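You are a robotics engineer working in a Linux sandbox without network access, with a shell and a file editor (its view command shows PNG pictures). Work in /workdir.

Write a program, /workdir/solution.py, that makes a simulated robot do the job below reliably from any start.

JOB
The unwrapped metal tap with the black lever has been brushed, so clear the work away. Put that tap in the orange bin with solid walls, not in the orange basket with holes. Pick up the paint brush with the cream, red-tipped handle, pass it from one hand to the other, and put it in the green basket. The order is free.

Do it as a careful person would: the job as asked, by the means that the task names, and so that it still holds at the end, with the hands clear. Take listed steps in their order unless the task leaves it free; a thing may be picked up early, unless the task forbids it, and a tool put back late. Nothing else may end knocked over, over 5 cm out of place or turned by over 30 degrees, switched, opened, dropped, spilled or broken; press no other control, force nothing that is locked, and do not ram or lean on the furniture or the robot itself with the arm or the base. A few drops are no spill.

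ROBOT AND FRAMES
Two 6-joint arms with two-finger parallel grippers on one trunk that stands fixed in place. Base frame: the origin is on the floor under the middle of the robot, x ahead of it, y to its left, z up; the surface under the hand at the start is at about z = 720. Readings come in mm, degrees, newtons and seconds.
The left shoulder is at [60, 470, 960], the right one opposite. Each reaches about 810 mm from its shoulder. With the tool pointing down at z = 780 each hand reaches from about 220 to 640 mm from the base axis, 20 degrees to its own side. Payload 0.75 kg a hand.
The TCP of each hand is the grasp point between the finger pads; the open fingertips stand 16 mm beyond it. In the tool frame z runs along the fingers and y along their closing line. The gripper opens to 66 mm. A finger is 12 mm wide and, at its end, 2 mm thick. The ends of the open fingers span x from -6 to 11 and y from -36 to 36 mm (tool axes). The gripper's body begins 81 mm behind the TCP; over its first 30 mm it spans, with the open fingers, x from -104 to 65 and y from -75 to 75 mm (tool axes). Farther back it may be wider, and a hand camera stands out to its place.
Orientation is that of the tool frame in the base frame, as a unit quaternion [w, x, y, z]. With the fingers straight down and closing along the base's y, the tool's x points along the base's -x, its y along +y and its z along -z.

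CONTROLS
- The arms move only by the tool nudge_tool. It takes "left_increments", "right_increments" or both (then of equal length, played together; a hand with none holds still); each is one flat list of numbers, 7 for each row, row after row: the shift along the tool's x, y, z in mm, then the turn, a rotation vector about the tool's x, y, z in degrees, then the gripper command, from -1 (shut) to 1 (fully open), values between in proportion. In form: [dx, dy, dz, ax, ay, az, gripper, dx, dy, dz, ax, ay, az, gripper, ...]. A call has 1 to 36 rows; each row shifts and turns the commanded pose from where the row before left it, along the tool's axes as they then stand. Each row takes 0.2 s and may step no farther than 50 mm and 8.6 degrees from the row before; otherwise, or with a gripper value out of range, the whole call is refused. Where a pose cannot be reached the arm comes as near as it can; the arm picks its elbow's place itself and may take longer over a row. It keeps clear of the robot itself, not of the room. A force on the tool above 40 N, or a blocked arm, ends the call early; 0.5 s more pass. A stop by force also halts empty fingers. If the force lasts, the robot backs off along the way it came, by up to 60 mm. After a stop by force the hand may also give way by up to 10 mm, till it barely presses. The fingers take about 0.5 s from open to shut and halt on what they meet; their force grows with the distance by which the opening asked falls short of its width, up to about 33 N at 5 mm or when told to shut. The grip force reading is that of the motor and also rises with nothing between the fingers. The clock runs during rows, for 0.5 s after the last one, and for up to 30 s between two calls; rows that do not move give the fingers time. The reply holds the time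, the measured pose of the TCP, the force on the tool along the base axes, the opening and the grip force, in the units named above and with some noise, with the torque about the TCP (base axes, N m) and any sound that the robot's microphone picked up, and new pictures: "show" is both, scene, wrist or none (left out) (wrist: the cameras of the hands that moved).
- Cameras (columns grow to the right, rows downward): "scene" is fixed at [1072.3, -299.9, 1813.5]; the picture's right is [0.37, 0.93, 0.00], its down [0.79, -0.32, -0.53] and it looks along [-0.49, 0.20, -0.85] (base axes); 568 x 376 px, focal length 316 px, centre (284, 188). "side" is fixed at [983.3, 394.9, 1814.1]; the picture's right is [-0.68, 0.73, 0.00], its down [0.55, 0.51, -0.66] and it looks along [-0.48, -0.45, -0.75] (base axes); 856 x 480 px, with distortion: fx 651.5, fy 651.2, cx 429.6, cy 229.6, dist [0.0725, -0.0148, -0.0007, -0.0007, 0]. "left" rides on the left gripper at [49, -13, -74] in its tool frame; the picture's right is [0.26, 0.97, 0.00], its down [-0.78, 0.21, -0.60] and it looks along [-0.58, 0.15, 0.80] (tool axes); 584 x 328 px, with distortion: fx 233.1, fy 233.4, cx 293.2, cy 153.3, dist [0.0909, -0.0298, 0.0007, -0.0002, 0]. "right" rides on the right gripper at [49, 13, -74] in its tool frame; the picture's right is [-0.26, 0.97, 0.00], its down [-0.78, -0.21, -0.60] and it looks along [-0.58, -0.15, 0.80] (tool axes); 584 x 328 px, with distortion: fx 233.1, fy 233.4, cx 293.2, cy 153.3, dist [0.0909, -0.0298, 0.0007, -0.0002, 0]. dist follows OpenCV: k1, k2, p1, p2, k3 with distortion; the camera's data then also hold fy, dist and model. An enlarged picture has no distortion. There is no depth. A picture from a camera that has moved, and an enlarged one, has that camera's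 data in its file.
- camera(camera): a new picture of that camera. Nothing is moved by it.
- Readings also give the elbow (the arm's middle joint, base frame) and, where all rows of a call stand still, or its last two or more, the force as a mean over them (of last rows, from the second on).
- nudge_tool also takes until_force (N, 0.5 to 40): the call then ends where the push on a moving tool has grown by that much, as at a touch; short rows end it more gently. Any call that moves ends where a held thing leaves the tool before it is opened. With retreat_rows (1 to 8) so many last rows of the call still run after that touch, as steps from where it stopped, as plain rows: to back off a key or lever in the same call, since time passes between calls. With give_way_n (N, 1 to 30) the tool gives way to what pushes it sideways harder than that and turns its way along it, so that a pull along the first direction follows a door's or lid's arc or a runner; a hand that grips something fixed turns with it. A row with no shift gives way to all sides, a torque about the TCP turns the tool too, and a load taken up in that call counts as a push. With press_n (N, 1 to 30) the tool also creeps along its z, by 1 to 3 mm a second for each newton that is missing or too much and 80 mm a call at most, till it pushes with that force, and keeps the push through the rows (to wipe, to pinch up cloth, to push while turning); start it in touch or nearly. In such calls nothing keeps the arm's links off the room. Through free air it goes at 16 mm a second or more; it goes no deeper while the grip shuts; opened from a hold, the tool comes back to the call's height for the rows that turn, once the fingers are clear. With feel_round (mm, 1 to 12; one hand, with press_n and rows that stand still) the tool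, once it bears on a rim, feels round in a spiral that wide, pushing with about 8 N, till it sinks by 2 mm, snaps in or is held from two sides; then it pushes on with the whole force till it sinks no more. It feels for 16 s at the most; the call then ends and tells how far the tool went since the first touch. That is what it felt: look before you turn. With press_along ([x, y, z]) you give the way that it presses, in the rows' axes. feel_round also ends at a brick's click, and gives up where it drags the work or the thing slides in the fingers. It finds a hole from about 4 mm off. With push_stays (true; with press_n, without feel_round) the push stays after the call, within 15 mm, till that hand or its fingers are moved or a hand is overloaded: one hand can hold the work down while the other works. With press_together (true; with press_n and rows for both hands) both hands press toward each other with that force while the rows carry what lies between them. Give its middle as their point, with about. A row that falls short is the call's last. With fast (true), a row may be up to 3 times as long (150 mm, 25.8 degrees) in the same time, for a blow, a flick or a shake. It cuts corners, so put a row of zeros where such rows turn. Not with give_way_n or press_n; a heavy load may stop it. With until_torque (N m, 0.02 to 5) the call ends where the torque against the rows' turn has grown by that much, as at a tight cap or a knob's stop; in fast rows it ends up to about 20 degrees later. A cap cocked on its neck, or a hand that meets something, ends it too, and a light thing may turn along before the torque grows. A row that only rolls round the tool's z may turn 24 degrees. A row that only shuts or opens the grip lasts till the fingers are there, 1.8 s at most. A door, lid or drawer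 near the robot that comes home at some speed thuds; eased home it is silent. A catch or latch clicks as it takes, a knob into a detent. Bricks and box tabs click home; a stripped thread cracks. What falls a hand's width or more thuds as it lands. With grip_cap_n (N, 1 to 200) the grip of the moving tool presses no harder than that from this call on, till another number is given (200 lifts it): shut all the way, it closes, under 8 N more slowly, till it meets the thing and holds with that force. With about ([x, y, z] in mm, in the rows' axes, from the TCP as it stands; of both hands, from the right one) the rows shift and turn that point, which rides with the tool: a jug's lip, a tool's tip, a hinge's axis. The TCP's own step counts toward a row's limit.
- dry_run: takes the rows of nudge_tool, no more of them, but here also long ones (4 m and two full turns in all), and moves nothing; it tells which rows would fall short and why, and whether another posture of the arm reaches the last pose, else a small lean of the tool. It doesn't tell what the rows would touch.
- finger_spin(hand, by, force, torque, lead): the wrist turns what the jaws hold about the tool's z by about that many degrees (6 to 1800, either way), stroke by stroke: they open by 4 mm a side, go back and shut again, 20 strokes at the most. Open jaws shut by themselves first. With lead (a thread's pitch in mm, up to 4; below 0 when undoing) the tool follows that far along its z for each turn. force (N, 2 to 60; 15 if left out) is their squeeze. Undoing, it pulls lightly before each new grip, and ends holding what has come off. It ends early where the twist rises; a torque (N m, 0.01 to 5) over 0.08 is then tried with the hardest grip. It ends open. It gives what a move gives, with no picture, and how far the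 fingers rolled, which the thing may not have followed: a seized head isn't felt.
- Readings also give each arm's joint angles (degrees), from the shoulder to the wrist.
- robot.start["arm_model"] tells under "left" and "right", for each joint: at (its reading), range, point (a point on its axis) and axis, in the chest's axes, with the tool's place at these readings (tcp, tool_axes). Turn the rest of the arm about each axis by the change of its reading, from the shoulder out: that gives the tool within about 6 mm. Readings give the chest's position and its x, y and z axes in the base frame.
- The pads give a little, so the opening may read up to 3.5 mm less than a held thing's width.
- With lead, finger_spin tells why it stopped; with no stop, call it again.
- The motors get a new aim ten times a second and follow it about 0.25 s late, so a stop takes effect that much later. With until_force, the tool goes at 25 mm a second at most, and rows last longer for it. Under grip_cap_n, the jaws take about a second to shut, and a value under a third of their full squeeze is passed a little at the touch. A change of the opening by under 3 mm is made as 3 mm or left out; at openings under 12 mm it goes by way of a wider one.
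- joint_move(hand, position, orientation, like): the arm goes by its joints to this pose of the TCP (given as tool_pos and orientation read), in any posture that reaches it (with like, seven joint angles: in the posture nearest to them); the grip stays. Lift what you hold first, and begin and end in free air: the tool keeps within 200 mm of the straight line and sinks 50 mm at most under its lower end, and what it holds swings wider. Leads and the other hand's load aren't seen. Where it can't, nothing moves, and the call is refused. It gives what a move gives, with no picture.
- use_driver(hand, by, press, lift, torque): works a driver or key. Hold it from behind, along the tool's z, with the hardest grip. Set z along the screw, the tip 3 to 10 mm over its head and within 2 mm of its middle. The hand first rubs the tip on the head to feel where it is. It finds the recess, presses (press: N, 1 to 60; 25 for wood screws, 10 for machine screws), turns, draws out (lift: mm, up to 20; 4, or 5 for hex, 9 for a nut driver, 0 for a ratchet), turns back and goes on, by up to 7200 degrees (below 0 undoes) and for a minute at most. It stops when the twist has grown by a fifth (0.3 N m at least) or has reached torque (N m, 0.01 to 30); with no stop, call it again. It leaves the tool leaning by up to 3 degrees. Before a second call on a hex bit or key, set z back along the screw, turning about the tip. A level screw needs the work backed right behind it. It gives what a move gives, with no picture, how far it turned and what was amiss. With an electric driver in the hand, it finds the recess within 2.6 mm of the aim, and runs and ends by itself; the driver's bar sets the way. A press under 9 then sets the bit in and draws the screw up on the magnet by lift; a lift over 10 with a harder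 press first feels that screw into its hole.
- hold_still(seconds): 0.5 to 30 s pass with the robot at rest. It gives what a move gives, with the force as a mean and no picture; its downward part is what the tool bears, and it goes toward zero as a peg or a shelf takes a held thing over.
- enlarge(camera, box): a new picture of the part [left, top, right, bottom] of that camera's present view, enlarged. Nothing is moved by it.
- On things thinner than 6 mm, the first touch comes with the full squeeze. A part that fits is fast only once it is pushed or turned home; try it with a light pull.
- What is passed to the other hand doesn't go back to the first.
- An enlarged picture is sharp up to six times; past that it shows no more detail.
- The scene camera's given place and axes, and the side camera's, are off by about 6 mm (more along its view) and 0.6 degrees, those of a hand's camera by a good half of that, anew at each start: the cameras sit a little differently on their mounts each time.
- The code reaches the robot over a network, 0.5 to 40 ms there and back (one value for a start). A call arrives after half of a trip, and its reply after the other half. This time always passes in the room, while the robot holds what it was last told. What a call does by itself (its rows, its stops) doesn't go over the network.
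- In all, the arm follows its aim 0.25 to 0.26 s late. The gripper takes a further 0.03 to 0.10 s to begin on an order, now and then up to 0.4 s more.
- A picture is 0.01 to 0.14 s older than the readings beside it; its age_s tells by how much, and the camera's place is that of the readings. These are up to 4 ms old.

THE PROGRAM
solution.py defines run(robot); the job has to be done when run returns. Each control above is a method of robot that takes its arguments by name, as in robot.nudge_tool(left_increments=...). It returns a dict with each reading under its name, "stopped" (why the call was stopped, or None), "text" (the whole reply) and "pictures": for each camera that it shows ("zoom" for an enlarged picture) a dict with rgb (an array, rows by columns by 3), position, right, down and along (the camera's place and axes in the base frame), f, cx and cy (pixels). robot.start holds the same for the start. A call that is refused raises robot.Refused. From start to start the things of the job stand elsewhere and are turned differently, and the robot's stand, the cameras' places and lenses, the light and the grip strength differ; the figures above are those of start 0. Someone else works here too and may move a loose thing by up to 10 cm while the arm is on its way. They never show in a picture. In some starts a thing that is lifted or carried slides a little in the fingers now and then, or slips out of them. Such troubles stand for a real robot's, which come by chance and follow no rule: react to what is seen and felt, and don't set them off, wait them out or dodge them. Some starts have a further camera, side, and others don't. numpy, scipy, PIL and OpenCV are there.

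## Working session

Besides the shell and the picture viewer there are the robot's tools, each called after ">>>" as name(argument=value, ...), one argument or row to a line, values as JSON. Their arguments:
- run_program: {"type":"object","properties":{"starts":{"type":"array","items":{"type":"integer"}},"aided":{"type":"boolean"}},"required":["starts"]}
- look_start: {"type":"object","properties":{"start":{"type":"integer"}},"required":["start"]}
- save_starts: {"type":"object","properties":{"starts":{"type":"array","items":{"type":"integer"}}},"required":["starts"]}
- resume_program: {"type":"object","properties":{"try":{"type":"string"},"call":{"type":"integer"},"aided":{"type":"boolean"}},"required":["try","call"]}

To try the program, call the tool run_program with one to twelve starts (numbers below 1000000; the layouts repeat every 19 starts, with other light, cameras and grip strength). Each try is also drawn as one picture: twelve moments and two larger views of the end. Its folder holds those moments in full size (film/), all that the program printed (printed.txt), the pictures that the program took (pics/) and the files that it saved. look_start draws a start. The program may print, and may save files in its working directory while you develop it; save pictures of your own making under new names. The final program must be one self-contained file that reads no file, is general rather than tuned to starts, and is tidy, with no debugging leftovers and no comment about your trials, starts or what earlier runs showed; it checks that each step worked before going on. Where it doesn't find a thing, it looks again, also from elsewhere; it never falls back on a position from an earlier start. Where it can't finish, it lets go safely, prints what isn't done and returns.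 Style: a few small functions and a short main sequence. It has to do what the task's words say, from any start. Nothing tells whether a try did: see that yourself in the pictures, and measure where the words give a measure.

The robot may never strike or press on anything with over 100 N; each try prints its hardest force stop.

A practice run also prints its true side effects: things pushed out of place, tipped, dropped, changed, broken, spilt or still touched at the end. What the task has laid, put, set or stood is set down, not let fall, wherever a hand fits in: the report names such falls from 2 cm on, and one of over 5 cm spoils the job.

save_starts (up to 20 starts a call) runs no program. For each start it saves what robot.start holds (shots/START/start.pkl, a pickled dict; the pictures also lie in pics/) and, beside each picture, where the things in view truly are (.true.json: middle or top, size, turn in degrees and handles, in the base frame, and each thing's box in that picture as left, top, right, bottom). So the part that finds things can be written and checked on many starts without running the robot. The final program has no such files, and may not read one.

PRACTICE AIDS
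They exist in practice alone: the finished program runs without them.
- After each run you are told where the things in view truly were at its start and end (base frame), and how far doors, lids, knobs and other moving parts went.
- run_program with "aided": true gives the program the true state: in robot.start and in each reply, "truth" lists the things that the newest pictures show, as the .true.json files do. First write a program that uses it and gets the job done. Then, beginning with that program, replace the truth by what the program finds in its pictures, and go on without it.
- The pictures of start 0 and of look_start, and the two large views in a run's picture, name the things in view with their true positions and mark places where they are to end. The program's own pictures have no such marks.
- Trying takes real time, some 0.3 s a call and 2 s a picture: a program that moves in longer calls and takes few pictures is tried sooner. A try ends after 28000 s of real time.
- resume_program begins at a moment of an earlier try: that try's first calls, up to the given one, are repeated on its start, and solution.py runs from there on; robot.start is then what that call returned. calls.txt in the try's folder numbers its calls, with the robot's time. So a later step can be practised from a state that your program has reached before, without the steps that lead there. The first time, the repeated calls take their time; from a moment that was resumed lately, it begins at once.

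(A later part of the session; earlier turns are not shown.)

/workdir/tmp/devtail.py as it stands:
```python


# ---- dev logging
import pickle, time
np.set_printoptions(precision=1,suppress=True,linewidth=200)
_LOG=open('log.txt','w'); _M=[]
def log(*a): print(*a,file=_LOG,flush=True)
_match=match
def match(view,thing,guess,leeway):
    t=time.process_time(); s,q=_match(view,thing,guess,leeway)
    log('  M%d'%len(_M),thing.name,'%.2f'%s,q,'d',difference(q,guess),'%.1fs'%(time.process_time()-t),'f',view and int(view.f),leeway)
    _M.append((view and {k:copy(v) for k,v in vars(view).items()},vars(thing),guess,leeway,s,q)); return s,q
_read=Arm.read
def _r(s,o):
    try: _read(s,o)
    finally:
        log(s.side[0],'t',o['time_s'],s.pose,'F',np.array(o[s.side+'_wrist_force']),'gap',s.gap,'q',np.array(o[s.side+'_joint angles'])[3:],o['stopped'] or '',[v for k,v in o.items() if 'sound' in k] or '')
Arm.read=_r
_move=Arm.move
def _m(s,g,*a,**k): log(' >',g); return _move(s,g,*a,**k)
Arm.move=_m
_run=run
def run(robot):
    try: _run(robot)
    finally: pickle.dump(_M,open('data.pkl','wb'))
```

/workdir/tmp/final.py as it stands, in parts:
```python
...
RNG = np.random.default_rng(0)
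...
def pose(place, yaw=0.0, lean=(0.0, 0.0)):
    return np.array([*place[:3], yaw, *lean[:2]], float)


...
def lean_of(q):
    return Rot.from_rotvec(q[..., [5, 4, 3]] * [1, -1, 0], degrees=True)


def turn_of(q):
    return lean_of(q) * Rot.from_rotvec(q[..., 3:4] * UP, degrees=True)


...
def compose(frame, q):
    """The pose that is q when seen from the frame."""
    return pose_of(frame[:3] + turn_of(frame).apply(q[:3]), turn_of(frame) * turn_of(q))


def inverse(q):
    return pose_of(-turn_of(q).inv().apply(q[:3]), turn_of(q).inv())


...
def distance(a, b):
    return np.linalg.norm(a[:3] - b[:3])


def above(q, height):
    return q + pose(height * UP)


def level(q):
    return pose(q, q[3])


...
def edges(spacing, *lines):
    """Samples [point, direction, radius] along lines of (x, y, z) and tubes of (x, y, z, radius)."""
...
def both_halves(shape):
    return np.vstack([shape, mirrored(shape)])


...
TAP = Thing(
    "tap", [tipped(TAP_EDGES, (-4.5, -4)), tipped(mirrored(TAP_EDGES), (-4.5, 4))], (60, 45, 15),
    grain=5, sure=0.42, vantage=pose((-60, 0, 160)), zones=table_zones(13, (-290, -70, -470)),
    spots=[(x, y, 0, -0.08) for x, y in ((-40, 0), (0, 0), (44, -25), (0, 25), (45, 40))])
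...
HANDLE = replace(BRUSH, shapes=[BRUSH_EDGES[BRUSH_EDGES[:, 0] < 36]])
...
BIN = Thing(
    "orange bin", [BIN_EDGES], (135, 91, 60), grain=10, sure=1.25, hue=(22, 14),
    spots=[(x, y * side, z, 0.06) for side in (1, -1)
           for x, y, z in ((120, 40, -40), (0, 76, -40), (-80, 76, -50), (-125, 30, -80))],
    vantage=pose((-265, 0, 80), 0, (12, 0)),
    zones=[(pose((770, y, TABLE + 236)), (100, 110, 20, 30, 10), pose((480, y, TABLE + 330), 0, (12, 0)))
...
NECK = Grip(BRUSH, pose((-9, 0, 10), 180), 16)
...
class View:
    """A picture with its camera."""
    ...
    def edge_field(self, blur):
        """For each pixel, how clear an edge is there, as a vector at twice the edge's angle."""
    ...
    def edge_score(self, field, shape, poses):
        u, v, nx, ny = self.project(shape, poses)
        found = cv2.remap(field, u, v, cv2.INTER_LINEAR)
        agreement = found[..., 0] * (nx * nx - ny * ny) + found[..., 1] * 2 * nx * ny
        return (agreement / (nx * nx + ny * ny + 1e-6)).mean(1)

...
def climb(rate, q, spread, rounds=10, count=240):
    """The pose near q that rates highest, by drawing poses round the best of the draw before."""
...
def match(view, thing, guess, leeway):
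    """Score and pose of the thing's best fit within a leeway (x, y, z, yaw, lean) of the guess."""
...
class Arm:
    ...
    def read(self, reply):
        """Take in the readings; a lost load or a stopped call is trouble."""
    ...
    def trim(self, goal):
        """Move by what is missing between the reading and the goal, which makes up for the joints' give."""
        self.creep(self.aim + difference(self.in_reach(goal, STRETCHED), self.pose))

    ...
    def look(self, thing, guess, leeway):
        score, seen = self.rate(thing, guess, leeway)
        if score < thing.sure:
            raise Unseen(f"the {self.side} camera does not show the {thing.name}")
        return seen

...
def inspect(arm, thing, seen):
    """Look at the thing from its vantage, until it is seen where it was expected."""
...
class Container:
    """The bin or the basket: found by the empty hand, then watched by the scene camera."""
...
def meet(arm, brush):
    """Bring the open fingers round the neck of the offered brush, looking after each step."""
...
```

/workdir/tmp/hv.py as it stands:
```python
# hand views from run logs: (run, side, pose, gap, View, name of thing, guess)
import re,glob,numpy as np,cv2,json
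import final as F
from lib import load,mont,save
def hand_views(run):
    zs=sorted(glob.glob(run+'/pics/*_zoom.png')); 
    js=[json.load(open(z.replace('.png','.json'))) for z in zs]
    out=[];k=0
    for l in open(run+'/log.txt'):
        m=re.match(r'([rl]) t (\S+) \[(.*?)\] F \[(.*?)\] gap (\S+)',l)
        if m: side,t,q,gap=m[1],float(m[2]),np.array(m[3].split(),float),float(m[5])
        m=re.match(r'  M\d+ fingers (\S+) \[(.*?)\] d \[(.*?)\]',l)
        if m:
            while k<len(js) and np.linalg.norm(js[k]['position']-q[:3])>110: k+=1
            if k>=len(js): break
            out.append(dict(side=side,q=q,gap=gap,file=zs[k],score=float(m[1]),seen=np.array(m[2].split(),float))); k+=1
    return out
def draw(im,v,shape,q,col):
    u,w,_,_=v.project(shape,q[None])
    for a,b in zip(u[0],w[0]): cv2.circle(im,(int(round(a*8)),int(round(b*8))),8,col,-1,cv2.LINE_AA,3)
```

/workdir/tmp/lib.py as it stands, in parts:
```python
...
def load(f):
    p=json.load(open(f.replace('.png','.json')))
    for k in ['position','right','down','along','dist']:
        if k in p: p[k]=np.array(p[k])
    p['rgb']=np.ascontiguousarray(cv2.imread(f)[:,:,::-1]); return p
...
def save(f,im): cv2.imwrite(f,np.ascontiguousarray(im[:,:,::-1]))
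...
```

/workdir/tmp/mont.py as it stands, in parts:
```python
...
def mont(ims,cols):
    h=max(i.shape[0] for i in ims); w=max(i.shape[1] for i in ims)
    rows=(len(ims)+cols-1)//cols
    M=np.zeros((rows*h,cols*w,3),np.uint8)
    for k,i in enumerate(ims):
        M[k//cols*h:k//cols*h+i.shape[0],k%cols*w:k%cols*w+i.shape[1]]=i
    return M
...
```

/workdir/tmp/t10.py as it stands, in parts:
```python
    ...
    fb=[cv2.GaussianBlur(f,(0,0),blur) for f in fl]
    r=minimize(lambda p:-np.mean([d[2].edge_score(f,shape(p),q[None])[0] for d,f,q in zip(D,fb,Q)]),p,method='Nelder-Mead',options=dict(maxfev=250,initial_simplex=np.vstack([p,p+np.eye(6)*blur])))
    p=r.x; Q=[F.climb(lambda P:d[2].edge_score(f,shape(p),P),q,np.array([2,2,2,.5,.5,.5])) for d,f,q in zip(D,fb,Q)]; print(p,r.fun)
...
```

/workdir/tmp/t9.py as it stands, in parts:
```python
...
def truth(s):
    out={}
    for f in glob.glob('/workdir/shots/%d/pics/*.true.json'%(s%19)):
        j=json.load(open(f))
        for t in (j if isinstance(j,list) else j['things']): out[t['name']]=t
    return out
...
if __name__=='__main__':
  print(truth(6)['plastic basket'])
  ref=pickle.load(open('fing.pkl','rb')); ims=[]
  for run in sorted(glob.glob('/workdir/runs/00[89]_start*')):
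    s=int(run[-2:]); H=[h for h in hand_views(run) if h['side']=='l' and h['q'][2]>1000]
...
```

```bash
cd /workdir/runs; for s in 63 65 62 67; do echo == $s; cat 010_start$s/printed.txt; grep "^  M" 010_start$s/log.txt | sed 's/ (.*//; s/  */ /g' | cut -c1-130; done | head -120
```

```text
== 63
 M0 fingers 1.11 [-1.1 -0.7 1. -0.4 -0. 0.3] d [-1.1 -0.7 1. -0.4 -0. 0.3] 0.7s f 333
 M1 fingers 1.38 [-4.5 3.8 -3.7 0.4 -0.3 -0.2] d [-4.5 3.8 -3.7 0.4 -0.3 -0.2] 0.7s f 333
 M2 orange bin 1.12 [ 765.7 -330. 953.2 -4.4 -1. -4.8] d [-4.3 0. -2.8 -4.4 -1. -4.8] 0.8s f 933
 M3 orange bin 1.54 [ 252.8 -27.9 -123. -1.3 -11.4 2.9] d [ 4.6 -8.7 -1.6 -1.1 -0.6 2.4] 1.0s f 241
 M4 orange bin 1.29 [ 764.5 -335.3 955.7 -3.7 0. -0. ] d [-5.9 6.7 -0.8 1.5 0. -0. ] 1.0s f 1360
 M5 tap 0.59 [ 454.9 -210.3 736.3 -41.8 -0.3 -3.2] d [ 49.9 79.7 3.3 -41.8 -0.3 -3.2] 2.6s f 1338
 M6 tap 0.60 [ 61.6 -13.6 -157. -2.6 -1. 5.8] d [ 1.8 1.2 -4.8 -2.7 -1.2 4.6] 1.5s f 362
 M7 tap 0.67 [ 31.8 11.2 -55.1 -0.9 0.1 5.1] d [ 3.4 10.8 -0.8 -0.7 0. 4.8] 1.4s f 316
 M8 orange bin 1.12 [ 764.5 -335.1 955.8 -3.8 0. -0. ] d [-0. 0.2 0. -0.1 0. 0. ] 0.9s f 1008
 M9 orange bin 1.12 [ 764.5 -335. 955.8 -3.8 0. -0. ] d [-0. 0.3 0.1 -0.1 0. 0. ] 0.9s f 1008
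 M10 tap 0.40 [ 61.6 -6.4 -138.6 13.2 -11.8 -11.2] d [-3.2 10.4 6.9 12.8 6.4 -5.7] 1.1s f 372
 M11 orange bin 1.20 [ 765.4 -335.9 955.1 -3.8 -0. -0.1] d [ 0.9 -0.6 -0.6 -0.1 -0. -0.1] 0.9s f 1008
 M12 orange bin 1.20 [ 765.4 -336. 955.1 -3.8 -0. -0.1] d [ 0.9 -0.6 -0.6 -0.1 -0. -0.1] 0.8s f 1008
 M13 green basket 1.27 [397.8 262.5 820.4 -92.6 -4.6 -0.1] d [ -2.2 -27.5 1.4 -2.6 -4.6 -0.1] 1.2s f 691
 M14 green basket 1.29 [ 139.5 33.3 -227.7 -3.1 -2.4 1.2] d [-12.3 3.3 -3.2 -3. -2.8 0.1] 1.1s f 248
 M15 green basket 1.11 [402. 263.6 824.3 -92.7 2.4 -0.1] d [ 1.3 -0.2 0.1 2.9 2.4 -0.1] 0.9s f 1020
 M16 brush 1.38 [364.2 -79.2 719.4 29.5 -0.1 2. ] d [-40.8 20.8 -6.6 29.5 -0.1 2. ] 1.3s f 955
 M17 brush 1.27 [ 71.9 -30.2 -157.5 178.7 3.5 3.1] d [-7.3 -5.4 0.8 -1.6 1.5 2.2] 0.7s f 322
 M18 brush 1.41 [ 49.1 9.3 -55.9 178.9 -0.4 -3.8] d [ 6. 12.6 2. -1.1 0.7 -3.4] 0.6s f 296
 M19 brush 1.34 [ 35.7 -5.8 -33.4 -179.8 -3.1 -3.2] d [-0.9 -2.3 3.3 0.3 -0.3 -2.1] 0.8s f 282
 M20 brush 1.34 [ 55.3 -1. -18.8 -179.8 -2.2 1.9] d [ 7.2 -0.3 -8.7 0. -2. 2. ] 0.7s f 243
 M21 brush 1.08 [ -0.9 -40.2 -109.9 173.9 -1.2 -3.6] d [-22.6 -40.5 -3. -5.3 -2.3 -3.4] 0.6s f 248
 M22 brush 1.27 [ -7.1 3.7 -44.4 179.6 0.3 2.5] d [ 3.6 4.1 1.5 -0.4 0.4 2.6] 0.7s f 311
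 M23 brush 1.39 [ -6.5 0.8 -11.6 179.9 2.2 1.8] d [ 1.9 1.6 -4.1 0. 2.3 1.7] 0.6s f 248
 M24 brush 1.37 [ -8.2 -0. -3.3 -179.5 -0.7 -0.1] d [-1.2 -0.3 2.3 -0. -1.1 -0.1] 0.5s f 248
 M25 green basket 1.04 [401.6 263.6 824.3 -92.5 3.1 -0.2] d [-0.3 0. -0. 0.2 0.7 -0.1] 0.9s f 897
 M26 green basket 1.04 [401.6 263.6 824.3 -92.5 3.1 -0.2] d [-0.3 0. 0. 0.2 0.7 -0.1] 1.0s f 897
 M27 brush 1.29 [ -7.2 0.7 -3.5 -179.9 -0.9 0.2] d [ 1. 1.4 6.4 0.2 -1.1 0.2] 0.7s f 246
 M28 brush 1.26 [ 74.7 24.8 -162.4 -179.9 -1.1 7.7] d [-7.3 -3. -6.1 -0. -1.4 6.3] 0.9s f 316
 M29 green basket 0.94 [400.8 268.8 825.2 -92.1 2.8 -0.1] d [-1.2 5.3 0.9 0.6 0.4 0. ] 1.1s f 897
 M30 green basket 0.97 [400.5 269.3 823.8 -92. 2.8 -0.2] d [-1.5 5.7 -0.5 0.7 0.4 -0. ] 1.0s f 897
== 65
 M0 fingers 1.16 [ 4.7 -0.8 -5.8 -0.3 -0.1 -0. ] d [ 4.7 -0.8 -5.8 -0.3 -0.1 -0. ] 0.7s f 331
 M1 fingers 1.28 [-1.8 0.4 -4.1 0.4 -0.3 -0.3] d [-1.8 0.4 -4.1 0.4 -0.3 -0.3] 0.6s f 334
 M2 orange bin 1.25 [ 765.2 -344. 942. -1.9 -0.3 -1.6] d [ -4.8 -14. -14. -1.9 -0.3 -1.6] 1.0s f 702
 M3 orange bin 1.56 [ 254.1 -16.6 -121.3 -2.3 -13.2 1.3] d [ 3.4 2.8 0. -2.4 -2.7 0.7] 0.9s f 241
 M4 orange bin 1.28 [ 770.2 -336.6 955.2 -2.2 0.9 0.1] d [-1.6 5.6 -0.3 2. 0.9 0.1] 0.8s f 832
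 M5 tap 0.46 [ 346.7 -347.5 735.9 -145.4 -0.1 -3.4] d [ -58.3 -57.5 2.9 -145.4 -0.1 -3.4] 2.6s f 1185
 M6 tap 0.54 [ 49.4 -28.8 -160.9 -2.3 0.5 -0.8] d [-2.4 -7.3 -4.5 -2.1 1.6 -0.9] 1.5s f 369
 M7 tap 0.58 [ 30.1 2.3 -47.2 -1.2 0.9 0.4] d [ 2. 4.1 6.4 -0.6 1.1 0.4] 1.4s f 313
 M8 orange bin 1.11 [ 770.3 -336.4 955.5 -2.4 1. 0.2] d [ 0.1 0.2 0.2 -0.1 0. 0.1] 1.0s f 705
 M9 orange bin 1.11 [ 770.3 -336.4 955.5 -2.4 1. 0.2] d [ 0.1 0.2 0.3 -0.1 0. 0.1] 0.9s f 705
 M10 tap 0.41 [ 55.8 -12.7 -142. 9.5 -17.9 -11. ] d [-11.3 7. 5.6 9.2 0.7 -5.6] 1.2s f 371
 M11 orange bin 1.22 [ 770.2 -336.4 955.7 -2.3 0.8 0.3] d [ 0.1 0.2 0.4 -0.1 -0.1 0.2] 0.8s f 705
 M12 orange bin 1.22 [ 770.2 -336.4 955.6 -2.3 0.8 0.3] d [ 0. 0.2 0.3 -0.1 -0.1 0.2] 1.0s f 705
 M13 green basket 1.03 [ 389.9 243.9 835.8 -109.1 -1.8 0.3] d [-10.1 -46.1 16.8 -19.1 -1.8 0.3] 1.1s f 709
 M14 green basket 1.28 [ 132.1 27. -240.5 1.2 -2.3 -0.7] d [-18.1 -0.4 -16.1 1.2 -2.3 -1.5] 1.0s f 248
 M15 green basket 1.04 [ 389.5 243.4 831.9 -109. -0. -0.4] d [-8.5 -6.7 5.9 -1.1 -0. -0.4] 0.9s f 1143
 M16 brush 1.24 [ 377.1 -144.8 722.2 34.9 1.4 -2.1] d [-27.9 -44.8 -3.8 34.9 1.4 -2.1] 1.2s f 972
 M17 brush 1.29 [ 71. -21.8 -159.2 179.9 2.8 -1.4] d [-3.3 -0.1 0.2 -1.7 3.8 -1.3] 0.7s f 329
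 M18 brush 1.39 [ 55.2 -0.3 -53.7 179.1 2.6 -2.9] d [ 7.7 1.3 7.5 -0.7 2.8 -2.9] 0.7s f 295
 M19 brush 1.29 [ 49.5 -0.8 -10.9 -179.4 2.2 4.3] d [ 1.5 -1.2 -0.6 0.5 2.4 4.2] 0.7s f 243
 M20 brush 1.26 [ -1.8 -30.2 -96.7 -179.5 0.3 -4.1] d [-19.8 -29. 9.7 0.8 -0.7 -3.9] 0.6s f 256
 M21 brush 1.37 [ -5.7 3.2 -50.5 -179.8 0.8 3.6] d [ 0.7 0.7 -4. 0.3 1.1 3.5] 0.7s f 312
 M22 brush 1.21 [ -3.5 1.4 -11.3 179.8 2.7 -1.7] d [ 5.3 2. -5.8 -0.2 2.1 -2. ] 0.6s f 248
 M23 brush 1.27 [ -10.3 0.3 -2. -180. -0.3 -2.5] d [-3.2 -0.7 2.4 0.2 -0.2 -2.3] 0.6s f 248
 M24 brush 1.27 [ -8. 1.7 -7.6 179.9 0.6 4.1] d [ 1.6 0.9 -2. -0.3 0.5 4.6] 0.7s f 248
 M25 green basket 0.81 [ 393.2 239.9 831.8 -106.6 0.7 -0. ] d [ 3.7 -3.5 -0.1 2.4 0.7 0.3] 1.1s f 841
 M26 green basket 0.95 [ 396.1 236.1 831.1 -108.5 0.3 -0.9] d [ 6.6 -7.4 -0.8 0.5 0.3 -0.5] 1.1s f 841
 M27 brush 1.37 [ -8.6 0.2 -6.2 179.7 0. 2.2] d [-0.5 0.2 4.1 -0.4 -0.1 2.3] 0.5s f 252
 M28 brush 1.25 [ 74.8 21. -163.4 -179.9 -0.6 6. ] d [-5.2 -5.8 -6.5 0.4 -0.7 4.5] 0.7s f 320
 M29 green basket 0.97 [ 390.3 243.5 833.6 -109.1 0.3 -0.5] d [ 0.8 0.1 1.7 -0.1 0.3 -0.2] 1.1s f 841
 M30 green basket 0.97 [ 390.4 243.5 833.7 -109.1 0.3 -0.5] d [ 0.9 0. 1.8 -0.1 0.3 -0.2] 1.1s f 841
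== 62
 M0 fingers 1.30 [ 0.8 3. -0.4 -0.4 -0.3 -0. ] d [ 0.8 3. -0.4 -0.4 -0.3 -0. ] 0.7s f 331
 M1 fingers 1.15 [-1. -1.2 0.7 0.4 -0.2 -0.4] d [-1. -1.2 0.7 0.4 -0.2 -0.4] 0.7s f 334
 M2 orange bin 1.12 [ 761.2 -350.3 942.1 -2.5 0.8 -0.7] d [ -8.8 -20.3 -13.9 -2.5 0.8 -0.7] 0.8s f 688
 M3 orange bin 1.55 [ 261.5 -12. -115.4 -2.4 -11.8 0.8] d [11. 7.9 7.6 -2.2 -1.1 0.2] 1.0s f 241
 M4 orange bin 1.13 [ 766.1 -340.5 954.4 -2.8 1.3 0.4] d [-6.1 2.5 -2.3 2. 1.3 0.4] 1.1s f 909
 M5 tap 0.47 [ 358.8 -318.4 732.7 16.1 2.3 -1.6] d [-46.2 -28.4 -0.3 16.1 2.3 -1.6] 2.3s f 1195
 M6 tap 0.55 [ 66.4 -17.5 -151.3 -2. -1. 3.4] d [ 4.5 3.9 7.8 -2.1 -1.5 3.4] 1.2s f 355
 M7 tap 0.56 [ 36.4 10.4 -59.1 -0.7 1. 3.5] d [ 1.8 9. -7.2 -0.5 -0.2 3.4] 1.3s f 297
 M8 orange bin 1.02 [ 766. -340.9 953.7 -2.7 1.3 0.2] d [-0.1 -0.4 -0.7 0. 0. -0.1] 0.9s f 696
 M9 orange bin 1.02 [ 766. -340.9 953.7 -2.7 1.3 0.2] d [-0.1 -0.4 -0.7 0. 0. -0.1] 1.0s f 696
 M10 tap 0.35 [ 57.8 -19.3 -153.2 12.1 -23. -1.3] d [-10.3 1.1 -7.6 12.1 -4.6 4.1] 1.2s f 362
 M11 orange bin 1.10 [ 766.1 -340.5 954. -2.9 1.4 0.3] d [ 0. 0. -0.4 -0.1 0. -0. ] 0.9s f 696
 M12 orange bin 1.10 [ 766.1 -340.5 954. -2.9 1.4 0.3] d [ 0. 0. -0.4 -0.1 0. -0. ] 0.9s f 696
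 M13 green basket 0.96 [393.7 362.6 830. -75.9 -1.2 -0.8] d [-6.3 72.6 11. 14.1 -1.2 -0.8] 1.1s f 715
 M14 green basket 1.40 [ 116.8 20.9 -237.6 -1.7 -3.7 0.7] d [-32.7 -3.6 -9.7 -1.6 -3.8 -0.1] 1.0s f 248
 M15 green basket 1.01 [394.5 362.7 830.9 -75.6 -1.3 -1.1] d [ 8.1 -15.7 2.2 1.8 -1.3 -1.1] 1.0s f 1221
 M16 brush 1.24 [407.5 -37.7 723.2 59.9 3.3 -1.6] d [ 2.5 62.3 -2.8 59.9 3.3 -1.6] 1.2s f 919
 M17 brush 1.37 [ 64. -20.2 -164.8 178.8 19. -0.7] d [-7.5 0.7 -5.5 -1. 5.2 1.4] 0.6s f 297
 M18 brush 1.41 [ 68. 3.9 -37.3 177.5 10.1 -1.3] d [16.2 6.9 8.1 -0.6 1.7 -0.3] 0.7s f 252
 M19 brush 1.39 [ 49.2 0.6 -47.7 178.2 5.5 -1.1] d [ 0.5 0.1 2.6 0. 1.7 -0.5] 0.7s f 269
 M20 brush 1.24 [ 52.1 -2.6 -7.9 179.1 7.2 2.3] d [ 4.5 -2.7 2.4 -1. 7.5 2.2] 0.8s f 243
 M21 brush 1.46 [ -2.3 -32.2 -106.1 176.7 0.3 -3.1] d [-18.6 -28.7 -0.6 -3.2 -0.5 -2.6] 0.6s f 248
 M22 brush 1.42 [ 0.5 8.3 -52.6 179.3 2.8 11.4] d [ 5.5 3.6 -6.5 0.1 2.8 10.9] 0.7s f 303
 M23 brush 1.21 [ -2. 2.7 -10.8 178.3 2. -14.1] d [ 4.7 3.2 -4.8 -2.1 1.9 -14.1] 0.6s f 248
 M24 brush 1.32 [ -12.4 -0.9 0.2 -178.2 -1.1 2.7] d [-4.3 -2.1 4.1 1.8 -1.2 3.2] 0.7s f 249
 M25 brush 1.36 [ 1.1 -4.1 -3. 179.4 -0.5 -2.2] d [-1.1 -1.3 1.9 0.1 -0.9 -2.7] 0.7s f 243
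 M26 brush 1.36 [ 6.5 3.4 -5.9 178.8 0.8 -3.3] d [ 3.4 1.7 -1.8 -0.4 -0.3 -3.2] 0.6s f 243
 M27 brush 1.44 [ -9.4 2.1 -6.3 179.9 0.4 3.8] d [-1.8 0.1 0.6 -0.1 0.2 4.1] 0.5s f 253
 M28 green basket 0.77 [397.6 364. 831. -77.4 -0.4 -1.4] d [ 3.1 1.3 0.1 -1.8 0.9 -0.3] 0.9s f 894
 M29 green basket 0.86 [406.1 366.4 830.7 -75.5 -0.6 -1.1] d [11.5 3.7 -0.2 0.1 0.7 -0. ] 1.0s f 894
 M30 brush 1.42 [-11.1 0.3 -5.2 179.7 0.2 4.3] d [-3.1 0.7 4.8 -0.3 -0. 4.4] 0.6s f 246
 M31 brush 1.33 [ 73.8 24.8 -169. 179.1 0.2 3. ] d [ -7.2 -6.3 -13.7 -0.9 -0.3 1.1] 0.9s f 314
 M32 green basket 0.87 [394.5 362.8 831.4 -75.4 -1.2 -1.2] d [-0. 0.1 0.4 0.2 0.1 -0.1] 1.0s f 894
 M33 green basket 0.87 [394.5 362.8 831.4 -75.4 -1.2 -1.2] d [ 0. 0.1 0.5 0.2 0.1 -0.1] 1.1s f 894
== 67
 M0 fingers 1.31 [-3.7 -2.6 1.9 -0.4 -0.2 0.1] d [-3.7 -2.6 1.9 -0.4 -0.2 0.1] 0.7s f 331
 M1 fingers 1.25 [-3.2 -0.2 1.2 0.4 -0.3 -0.3] d [-3.2 -0.2 1.2 0.4 -0.3 -0.3] 0.6s f 333
 M2 orange bin 1.01 [ 769.6 -393.2 946.8 -3.9 -0.9 8.2] d [ -0.4 -63.2 -9.2 -3.9 -0.9 8.2] 0.8s f 804
 M3 orange bin 1.02 [ 806.2 -534.4 950.9 -1.5 -0.9 3.6] d [ 36.2 -54.4 -5.1 -1.5 -0.9 3.6] 0.9s f 901
 M4 orange bin 0.52 [ 716.3 -151. 971.8 -2.3 -1.3 -3.2] d [-53.7 29. 15.8 -2.3 -1.3 -3.2] 1.1s f 711
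 M5 orange bin 1.41 [ 770.7 -338.1 959.3 -2.5 1.6 0.2] d [ 0.7 -8.1 3.3 -2.5 1.6 0.2] 1.1s f 765
 M6 orange bin 1.61 [ 252.1 -15. -117.9 -2.5 -9.7 2.9] d [ 1.3 3.5 1.4 -2.5 0.8 2.6] 0.8s f 241
 M7 orange bin 1.02 [ 772. -360.7 958.5 -2.6 0.6 -0.7] d [ 1.3 -22.9 0.5 2.1 0.6 -0.7] 1.0s f 1124
 M8 tap 0.49 [ 340. -300. 737.8 63.5 0. 1.4] d [-65. -10. 4.8 63.5 0. 1.4] 2.7s f 1247
 M9 tap 0.57 [ 101.3 -14.6 -155.9 -2.7 3.1 2.5] d [39.5 7.7 4.2 -2.9 2.9 2.7] 1.4s f 357
 M10 tap 0.61 [ 73.4 -14.6 -154.1 -0.2 3.1 2.6] d [ 8. 10.1 1.4 -0.1 2.6 2.8] 1.2s f 349
 M11 tap 0.58 [ 37.1 4.2 -53. -0.6 4.2 2.4] d [ 3.6 7. -1.3 -0.3 3.4 2.9] 1.1s f 297
 M12 orange bin 0.83 [ 772. -361. 958.6 -2.4 0.5 -0.7] d [-0.1 -0.3 0.1 0.2 -0.1 -0. ] 0.9s f 856
 M13 orange bin 0.83 [ 771.9 -360.9 958.6 -2.4 0.5 -0.7] d [-0.1 -0.3 0.1 0.2 -0.1 -0. ] 1.0s f 856
 M14 tap 0.37 [ 84.4 -9.9 -153.9 15.2 -1.2 -13.4] d [ 14.3 8.9 -12.1 15.2 16.5 -8.4] 1.1s f 357
 M15 orange bin 0.95 [ 772.2 -360.8 958.7 -2.5 0.6 -0.8] d [ 0.1 -0.1 0.2 0.1 -0.1 -0. ] 1.1s f 856
 M16 orange bin 0.95 [ 772.2 -360.8 958.7 -2.5 0.6 -0.8] d [ 0.2 -0.1 0.2 0.1 -0.1 -0. ] 1.2s f 856
 M17 green basket 1.10 [403.3 251.3 815.7 -82.3 -4.3 0.3] d [ 3.3 -38.7 -3.3 7.7 -4.3 0.3] 1.1s f 755
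 M18 green basket 1.26 [ 105.9 28.9 -226.5 -2.6 -4.4 0.4] d [-44.3 5.5 0.8 -2.5 -4.6 0.1] 1.1s f 248
 M19 green basket 1.08 [412.3 254.4 829.5 -81.7 -2.3 -0.3] d [ 7.5 -23.9 3.8 3.1 -2.3 -0.3] 1.1s f 1024
```

```bash
cd /workdir/tmp; cat > dv.py <<'E'
from hv import *
import pickle
np.set_printoptions(precision=1,suppress=True,linewidth=200)
def V(d):
    v=F.View.__new__(F.View); v.__dict__.update(d); return v
def data(run): return pickle.load(open(glob.glob('/workdir/runs/%s/data.pkl'%run)[0],'rb'))
def show(m,shape=None,q=None):
    v=V(m[0]); im=v.rgb.copy(); draw(im,v,m[1]['shapes'][0] if shape is None else shape,m[5] if q is None else q,(255,0,0) if 'bin' not in m[1]['name'] else (0,0,255))
    cv2.putText(im,'%.2f'%m[4],(5,20),0,.7,(255,255,0),2); return im
E
cat > t11.py <<'E'
from dv import *
a,b,c,d=[data('010_start%d'%s) for s in (63,65,62,67)]
save('a6.png',mont([show(m) for m in (b[15],c[15],d[7],b[10],c[10],d[14])],3))
E
python3 t11.py
```

```text
(no output)
```

View /workdir/tmp/a6.png

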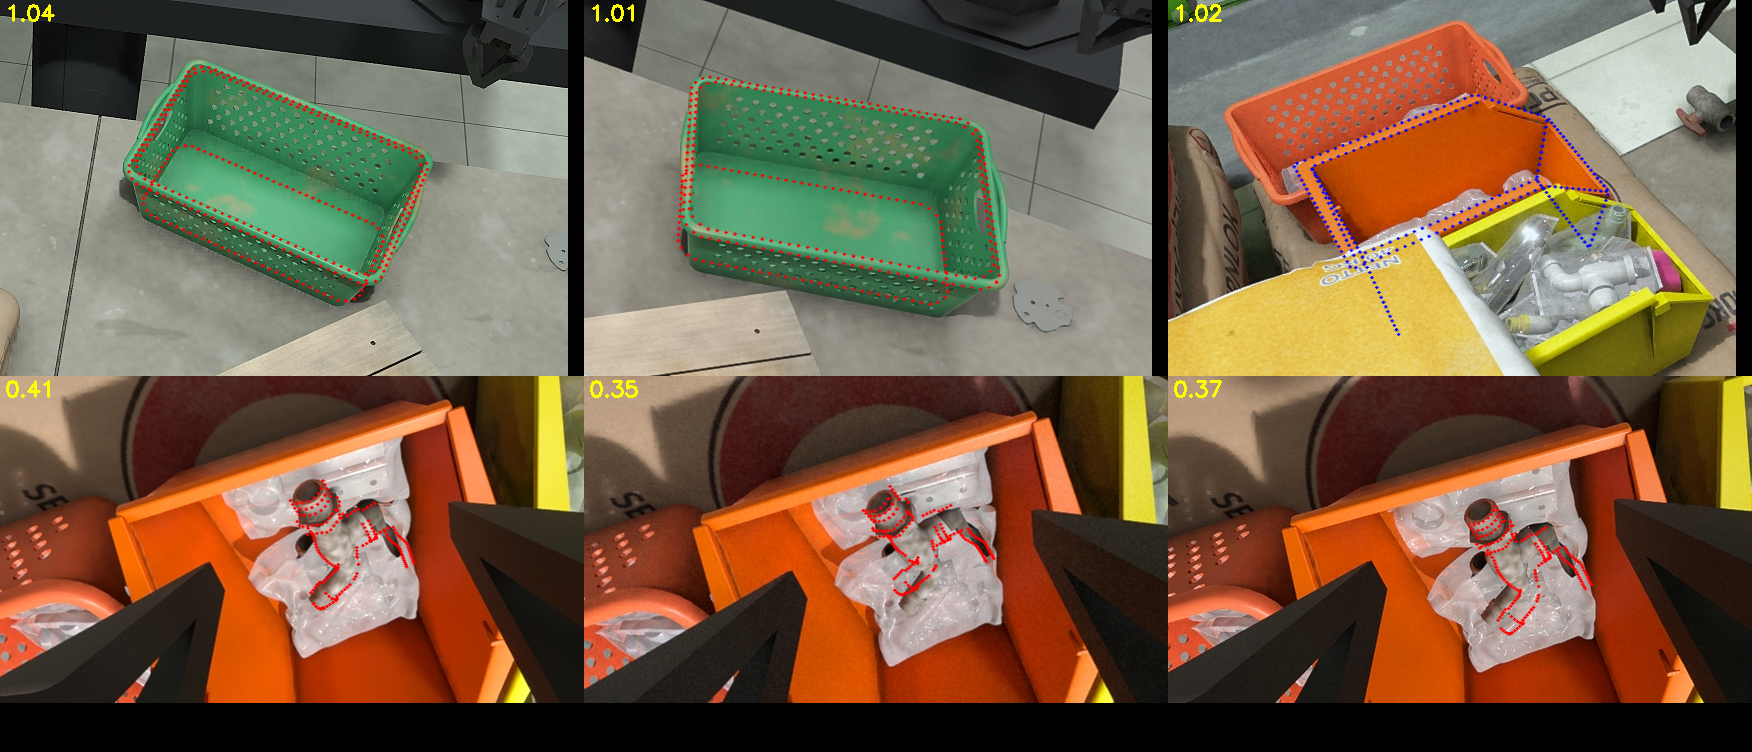

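```bash
cd /workdir/tmp; cat > t12.py <<'E'
from dv import *
from t9 import truth
from dataclasses import replace
from scipy.optimize import minimize
ref=pickle.load(open('fing.pkl','rb')); D=[]
for run in sorted(glob.glob('/workdir/runs/00[89]_start*')):
    s=int(run[-2:])
    for h in [h for h in hand_views(run) if h['side']=='l' and h['q'][2]>1000]:
        v=F.View(load(h['file'])); v.eye-=F.turn_of(h['q']).apply(ref[run[-2:],'l'][:3])
        D.append((s,h,v,F.pose((*truth(s)['plastic basket']['centre'][:2],819),h['q'][3])))
for run in sorted(glob.glob('/workdir/runs/00[89]_start*')+glob.glob('/workdir/runs/010_start6[57]')):
    for m in pickle.load(open(run+'/data.pkl','rb')):
        if m[1]['name']=='green basket' and m[3][0]==45: D.append((int(run[-2:]),None,V(m[0]),F.level(m[5])))
def shape(p):
    return F.both_halves(F.edges(8,*([(-x, 0, z), (-x, y - 14, z), (14 - x, y, z), (x - 14, y, z), (x, y - 14, z), (x, 0, z)] for x,y,z in ((p[0],97.5,p[6]),(p[1],p[2],-3),(p[3],p[4],p[5])))))
def tube(x,y,r,fx,fy,c=11):
    ring=lambda x,y,*z:[(-x, 0, *z), (-x, y - c, *z), (c - x, y, *z), (x - c, y, *z), (x, y - c, *z), (x, 0, *z)]
    return F.both_halves(F.edges(8,ring(x,y,-4,r),ring(fx,fy,-96)))
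def test(B,n=2,quiet=False):
    Q=[];E=[]
    for s,h,v,g in D:
        o=[]
        for k in range(n):
            sc,q=F.match(v,B,g+F.pose(F.RNG.normal(size=3)*[15,15,5]),(55,55,25,25,20))
            lev=F.pose(h['q'][:3]+F.lean_of(q).inv().apply((q-h['q'])[:3]),q[3]) if h else q
            o.append((sc,q,F.compose(F.inverse(g),lev)[:3].round()))
        if not quiet: print(s,'H' if h else 'S',*['%.2f %s'%(a,c) for a,b,c in o]) 
        Q.append(max(o,key=lambda a:a[0])[1])
    return Q
p=np.array([143.,93.5,4.5,122,72])
Q=test(replace(F.BASKET,shapes=[tube(*p)]),2,True)
fl=[d[2].edge_field(1) for d in D]
for blur in (2,2,1.2,1.2,.6):
    fb=[cv2.GaussianBlur(f,(0,0),blur) for f in fl]
    r=minimize(lambda p:-np.mean([d[2].edge_score(f,tube(*p),q[None])[0] for d,f,q in zip(D,fb,Q)]),p,method='Nelder-Mead',options=dict(maxfev=150,initial_simplex=np.vstack([p,p+np.eye(5)*blur*.7])))
    p=r.x; Q=[F.climb(lambda P:d[2].edge_score(f,tube(*p),P),q,np.array([2,2,2,.5,.5,.5])) for d,f,q in zip(D,fb,Q)]; print(p,r.fun)
Q=test(replace(F.BASKET,shapes=[tube(*p)]))
ims=[]
for i in (0,5,9,13,17,21):
    im=D[i][2].rgb.copy(); draw(im,D[i][2],tube(*p),Q[i],(255,0,0)); ims.append(im)
save('a7.png',mont(ims,3))
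E
python3 t12.py
```

```text
[142.4  93.2   3.3 122.5  72.2] -0.6248785257339478
[142.1  93.1   3.1 122.9  73.5] -0.6447595357894897
[142.   93.1   3.4 122.7  74. ] -0.7531036138534546
[142.   93.    3.5 122.4  74.2] -0.762177586555481
[142.   92.9   3.5 122.2  74.3] -0.8779559135437012
57 H 1.19 [-1.  6.  9.] 1.20 [-0.  6.  9.]
58 H 1.17 [ 0. -5.  8.] 1.18 [ 2. -4.  8.]
58 H 1.33 [ 1. -1.  6.] 1.34 [ 2. -2.  7.]
59 H 1.34 [ 2. -3.  7.] 1.33 [ 2. -2.  7.]
59 H 1.38 [2. 3. 9.] 1.38 [2. 3. 9.]
60 H 1.33 [ 3. -8.  9.] 1.30 [ 3. -8.  9.]
61 H 1.34 [ 4. 11.  6.] 1.35 [ 4. 11.  6.]
61 H 1.35 [ 6. 10.  7.] 1.35 [6. 9. 7.]
62 H 1.31 [-2.  2. 10.] 1.30 [-2.  2. 10.]
63 H 1.23 [-7.  6.  6.] 1.22 [-7.  6.  6.]
64 H 1.27 [ 1. -2.  8.] 1.27 [ 1. -2.  8.]
66 H 1.38 [-3.  6.  4.] 1.38 [-3.  6.  4.]
57 S 1.50 [-13.  -5. -17.] 1.50 [-12.  -5. -16.]
58 S 1.35 [ 8.  4. 11.] 1.34 [ 8.  4. 11.]
59 S 1.21 [-14.  14.  27.] 1.18 [-13.  12.  24.]
60 S 1.41 [ 0. -0.  4.] 1.42 [ 0. -0.  4.]
61 S 1.17 [2. 1. 6.] 1.18 [2. 2. 4.]
62 S 1.21 [ 3. 14. 23.] 1.21 [ 3. 14. 23.]
63 S 1.38 [-2. -4. -6.] 1.38 [-2. -4. -6.]
64 S 1.23 [-6.  1.  3.] 1.23 [-6.  1.  3.]
66 S 1.31 [13. 22. 26.] 1.30 [12. 21. 26.]
65 S 1.24 [ 2.  5. 11.] 1.24 [ 2.  5. 11.]
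67 S 1.38 [-9. 11. 19.] 1.32 [-5.  6. 12.]
```

View /workdir/tmp/a7.png

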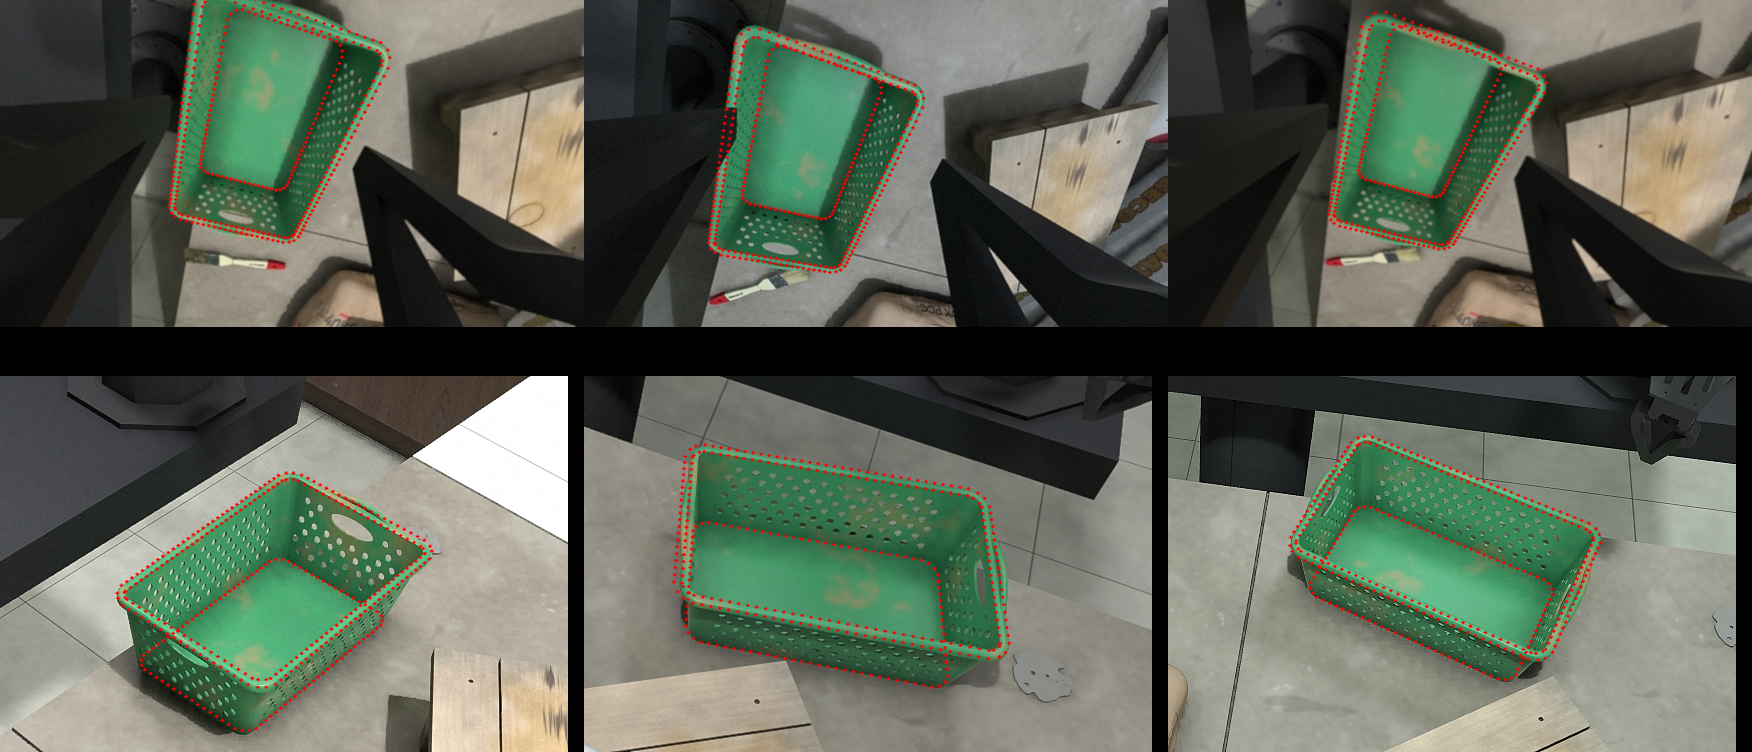

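```bash
cd /workdir/tmp; cat > ed.py <<'E'
def edit(*pairs,f='/workdir/tmp/final.py'):
    s=open(f).read()
    for a,b in pairs:
        assert s.count(a)==1,(s.count(a),a)
        s=s.replace(a,b)
    open(f,'w').write(s)
E
python3 - <<'E'
from ed import edit
edit(('''    # outer rim, inner rim and floor
    *([(-x, 0, z), (-x, y - 14, z), (14 - x, y, z), (x - 14, y, z), (x, y - 14, z), (x, 0, z)]
      for x, y, z in ((141, 96, -3), (136, 88, 0), (131, 58, -103)))))''','''    # rim and floor
    *([(a, b, z, radius) for a, b in ((-x, 0), (-x, y - 11), (11 - x, y), (x - 11, y), (x, y - 11), (x, 0))]
      for x, y, z, radius in ((142, 93, -4, 3.5), (122, 74, -96, 0)))))'''),
('grain=12, sure=0.95,','grain=12, sure=1.05,'),
('((50, 0.04), (91, 0.04), (103, -0.04))','((50, 0.04), (92, 0.04), (104, -0.04))'),
('''        if score > max(score_here + 0.15, 0.7 * self.thing.sure):''','''        if score > max(score_here + 0.15, 0.6 * self.thing.sure) and distance(seen, self.watched) > 12:'''),
('''    meet(taker, taker.look(HANDLE, brush, (60, 70, 45, 20, 24)))
''','''    meet(taker, brush)
'''),
('''    for standoff in (35, -4, -4, -4, -4, -4):
        arm.trim(compose(brush, above(NECK.hand, standoff)))
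        brush = arm.look(HANDLE, brush, (20, 20, 15, 10, 12))
        miss''','''    def sight(guess, leeway):
        return compose(guess, level(compose(inverse(guess), arm.look(HANDLE, guess, leeway))))

    brush = sight(brush, (60, 70, 45, 20, 24))
    for standoff in (35, -4, -4, -4, -4, -4):
        arm.trim(compose(brush, above(NECK.hand, standoff)))
        brush = sight(brush, (20, 20, 15, 10, 15))
        miss'''))
E
cat > dev_neg.py <<'E'

_cinit=Container.__init__
def _ci(s,arm,thing):
    _cinit(s,arm,thing)
    if thing is BIN:
        log('NEG')
        for t,q in ((replace(TAP,sure=9),compose(s.pose,pose((-40,8,-102)))),(replace(BIN,sure=9),compose(s.pose,pose((20,-190,0))))):
            try: inspect(arm,t,q)
            except Unseen: pass
        log('NEGEND')
Container.__init__=_ci
E
cat final.py devtail.py dev_neg.py > ../solution.py
```

```text
(no output)
```

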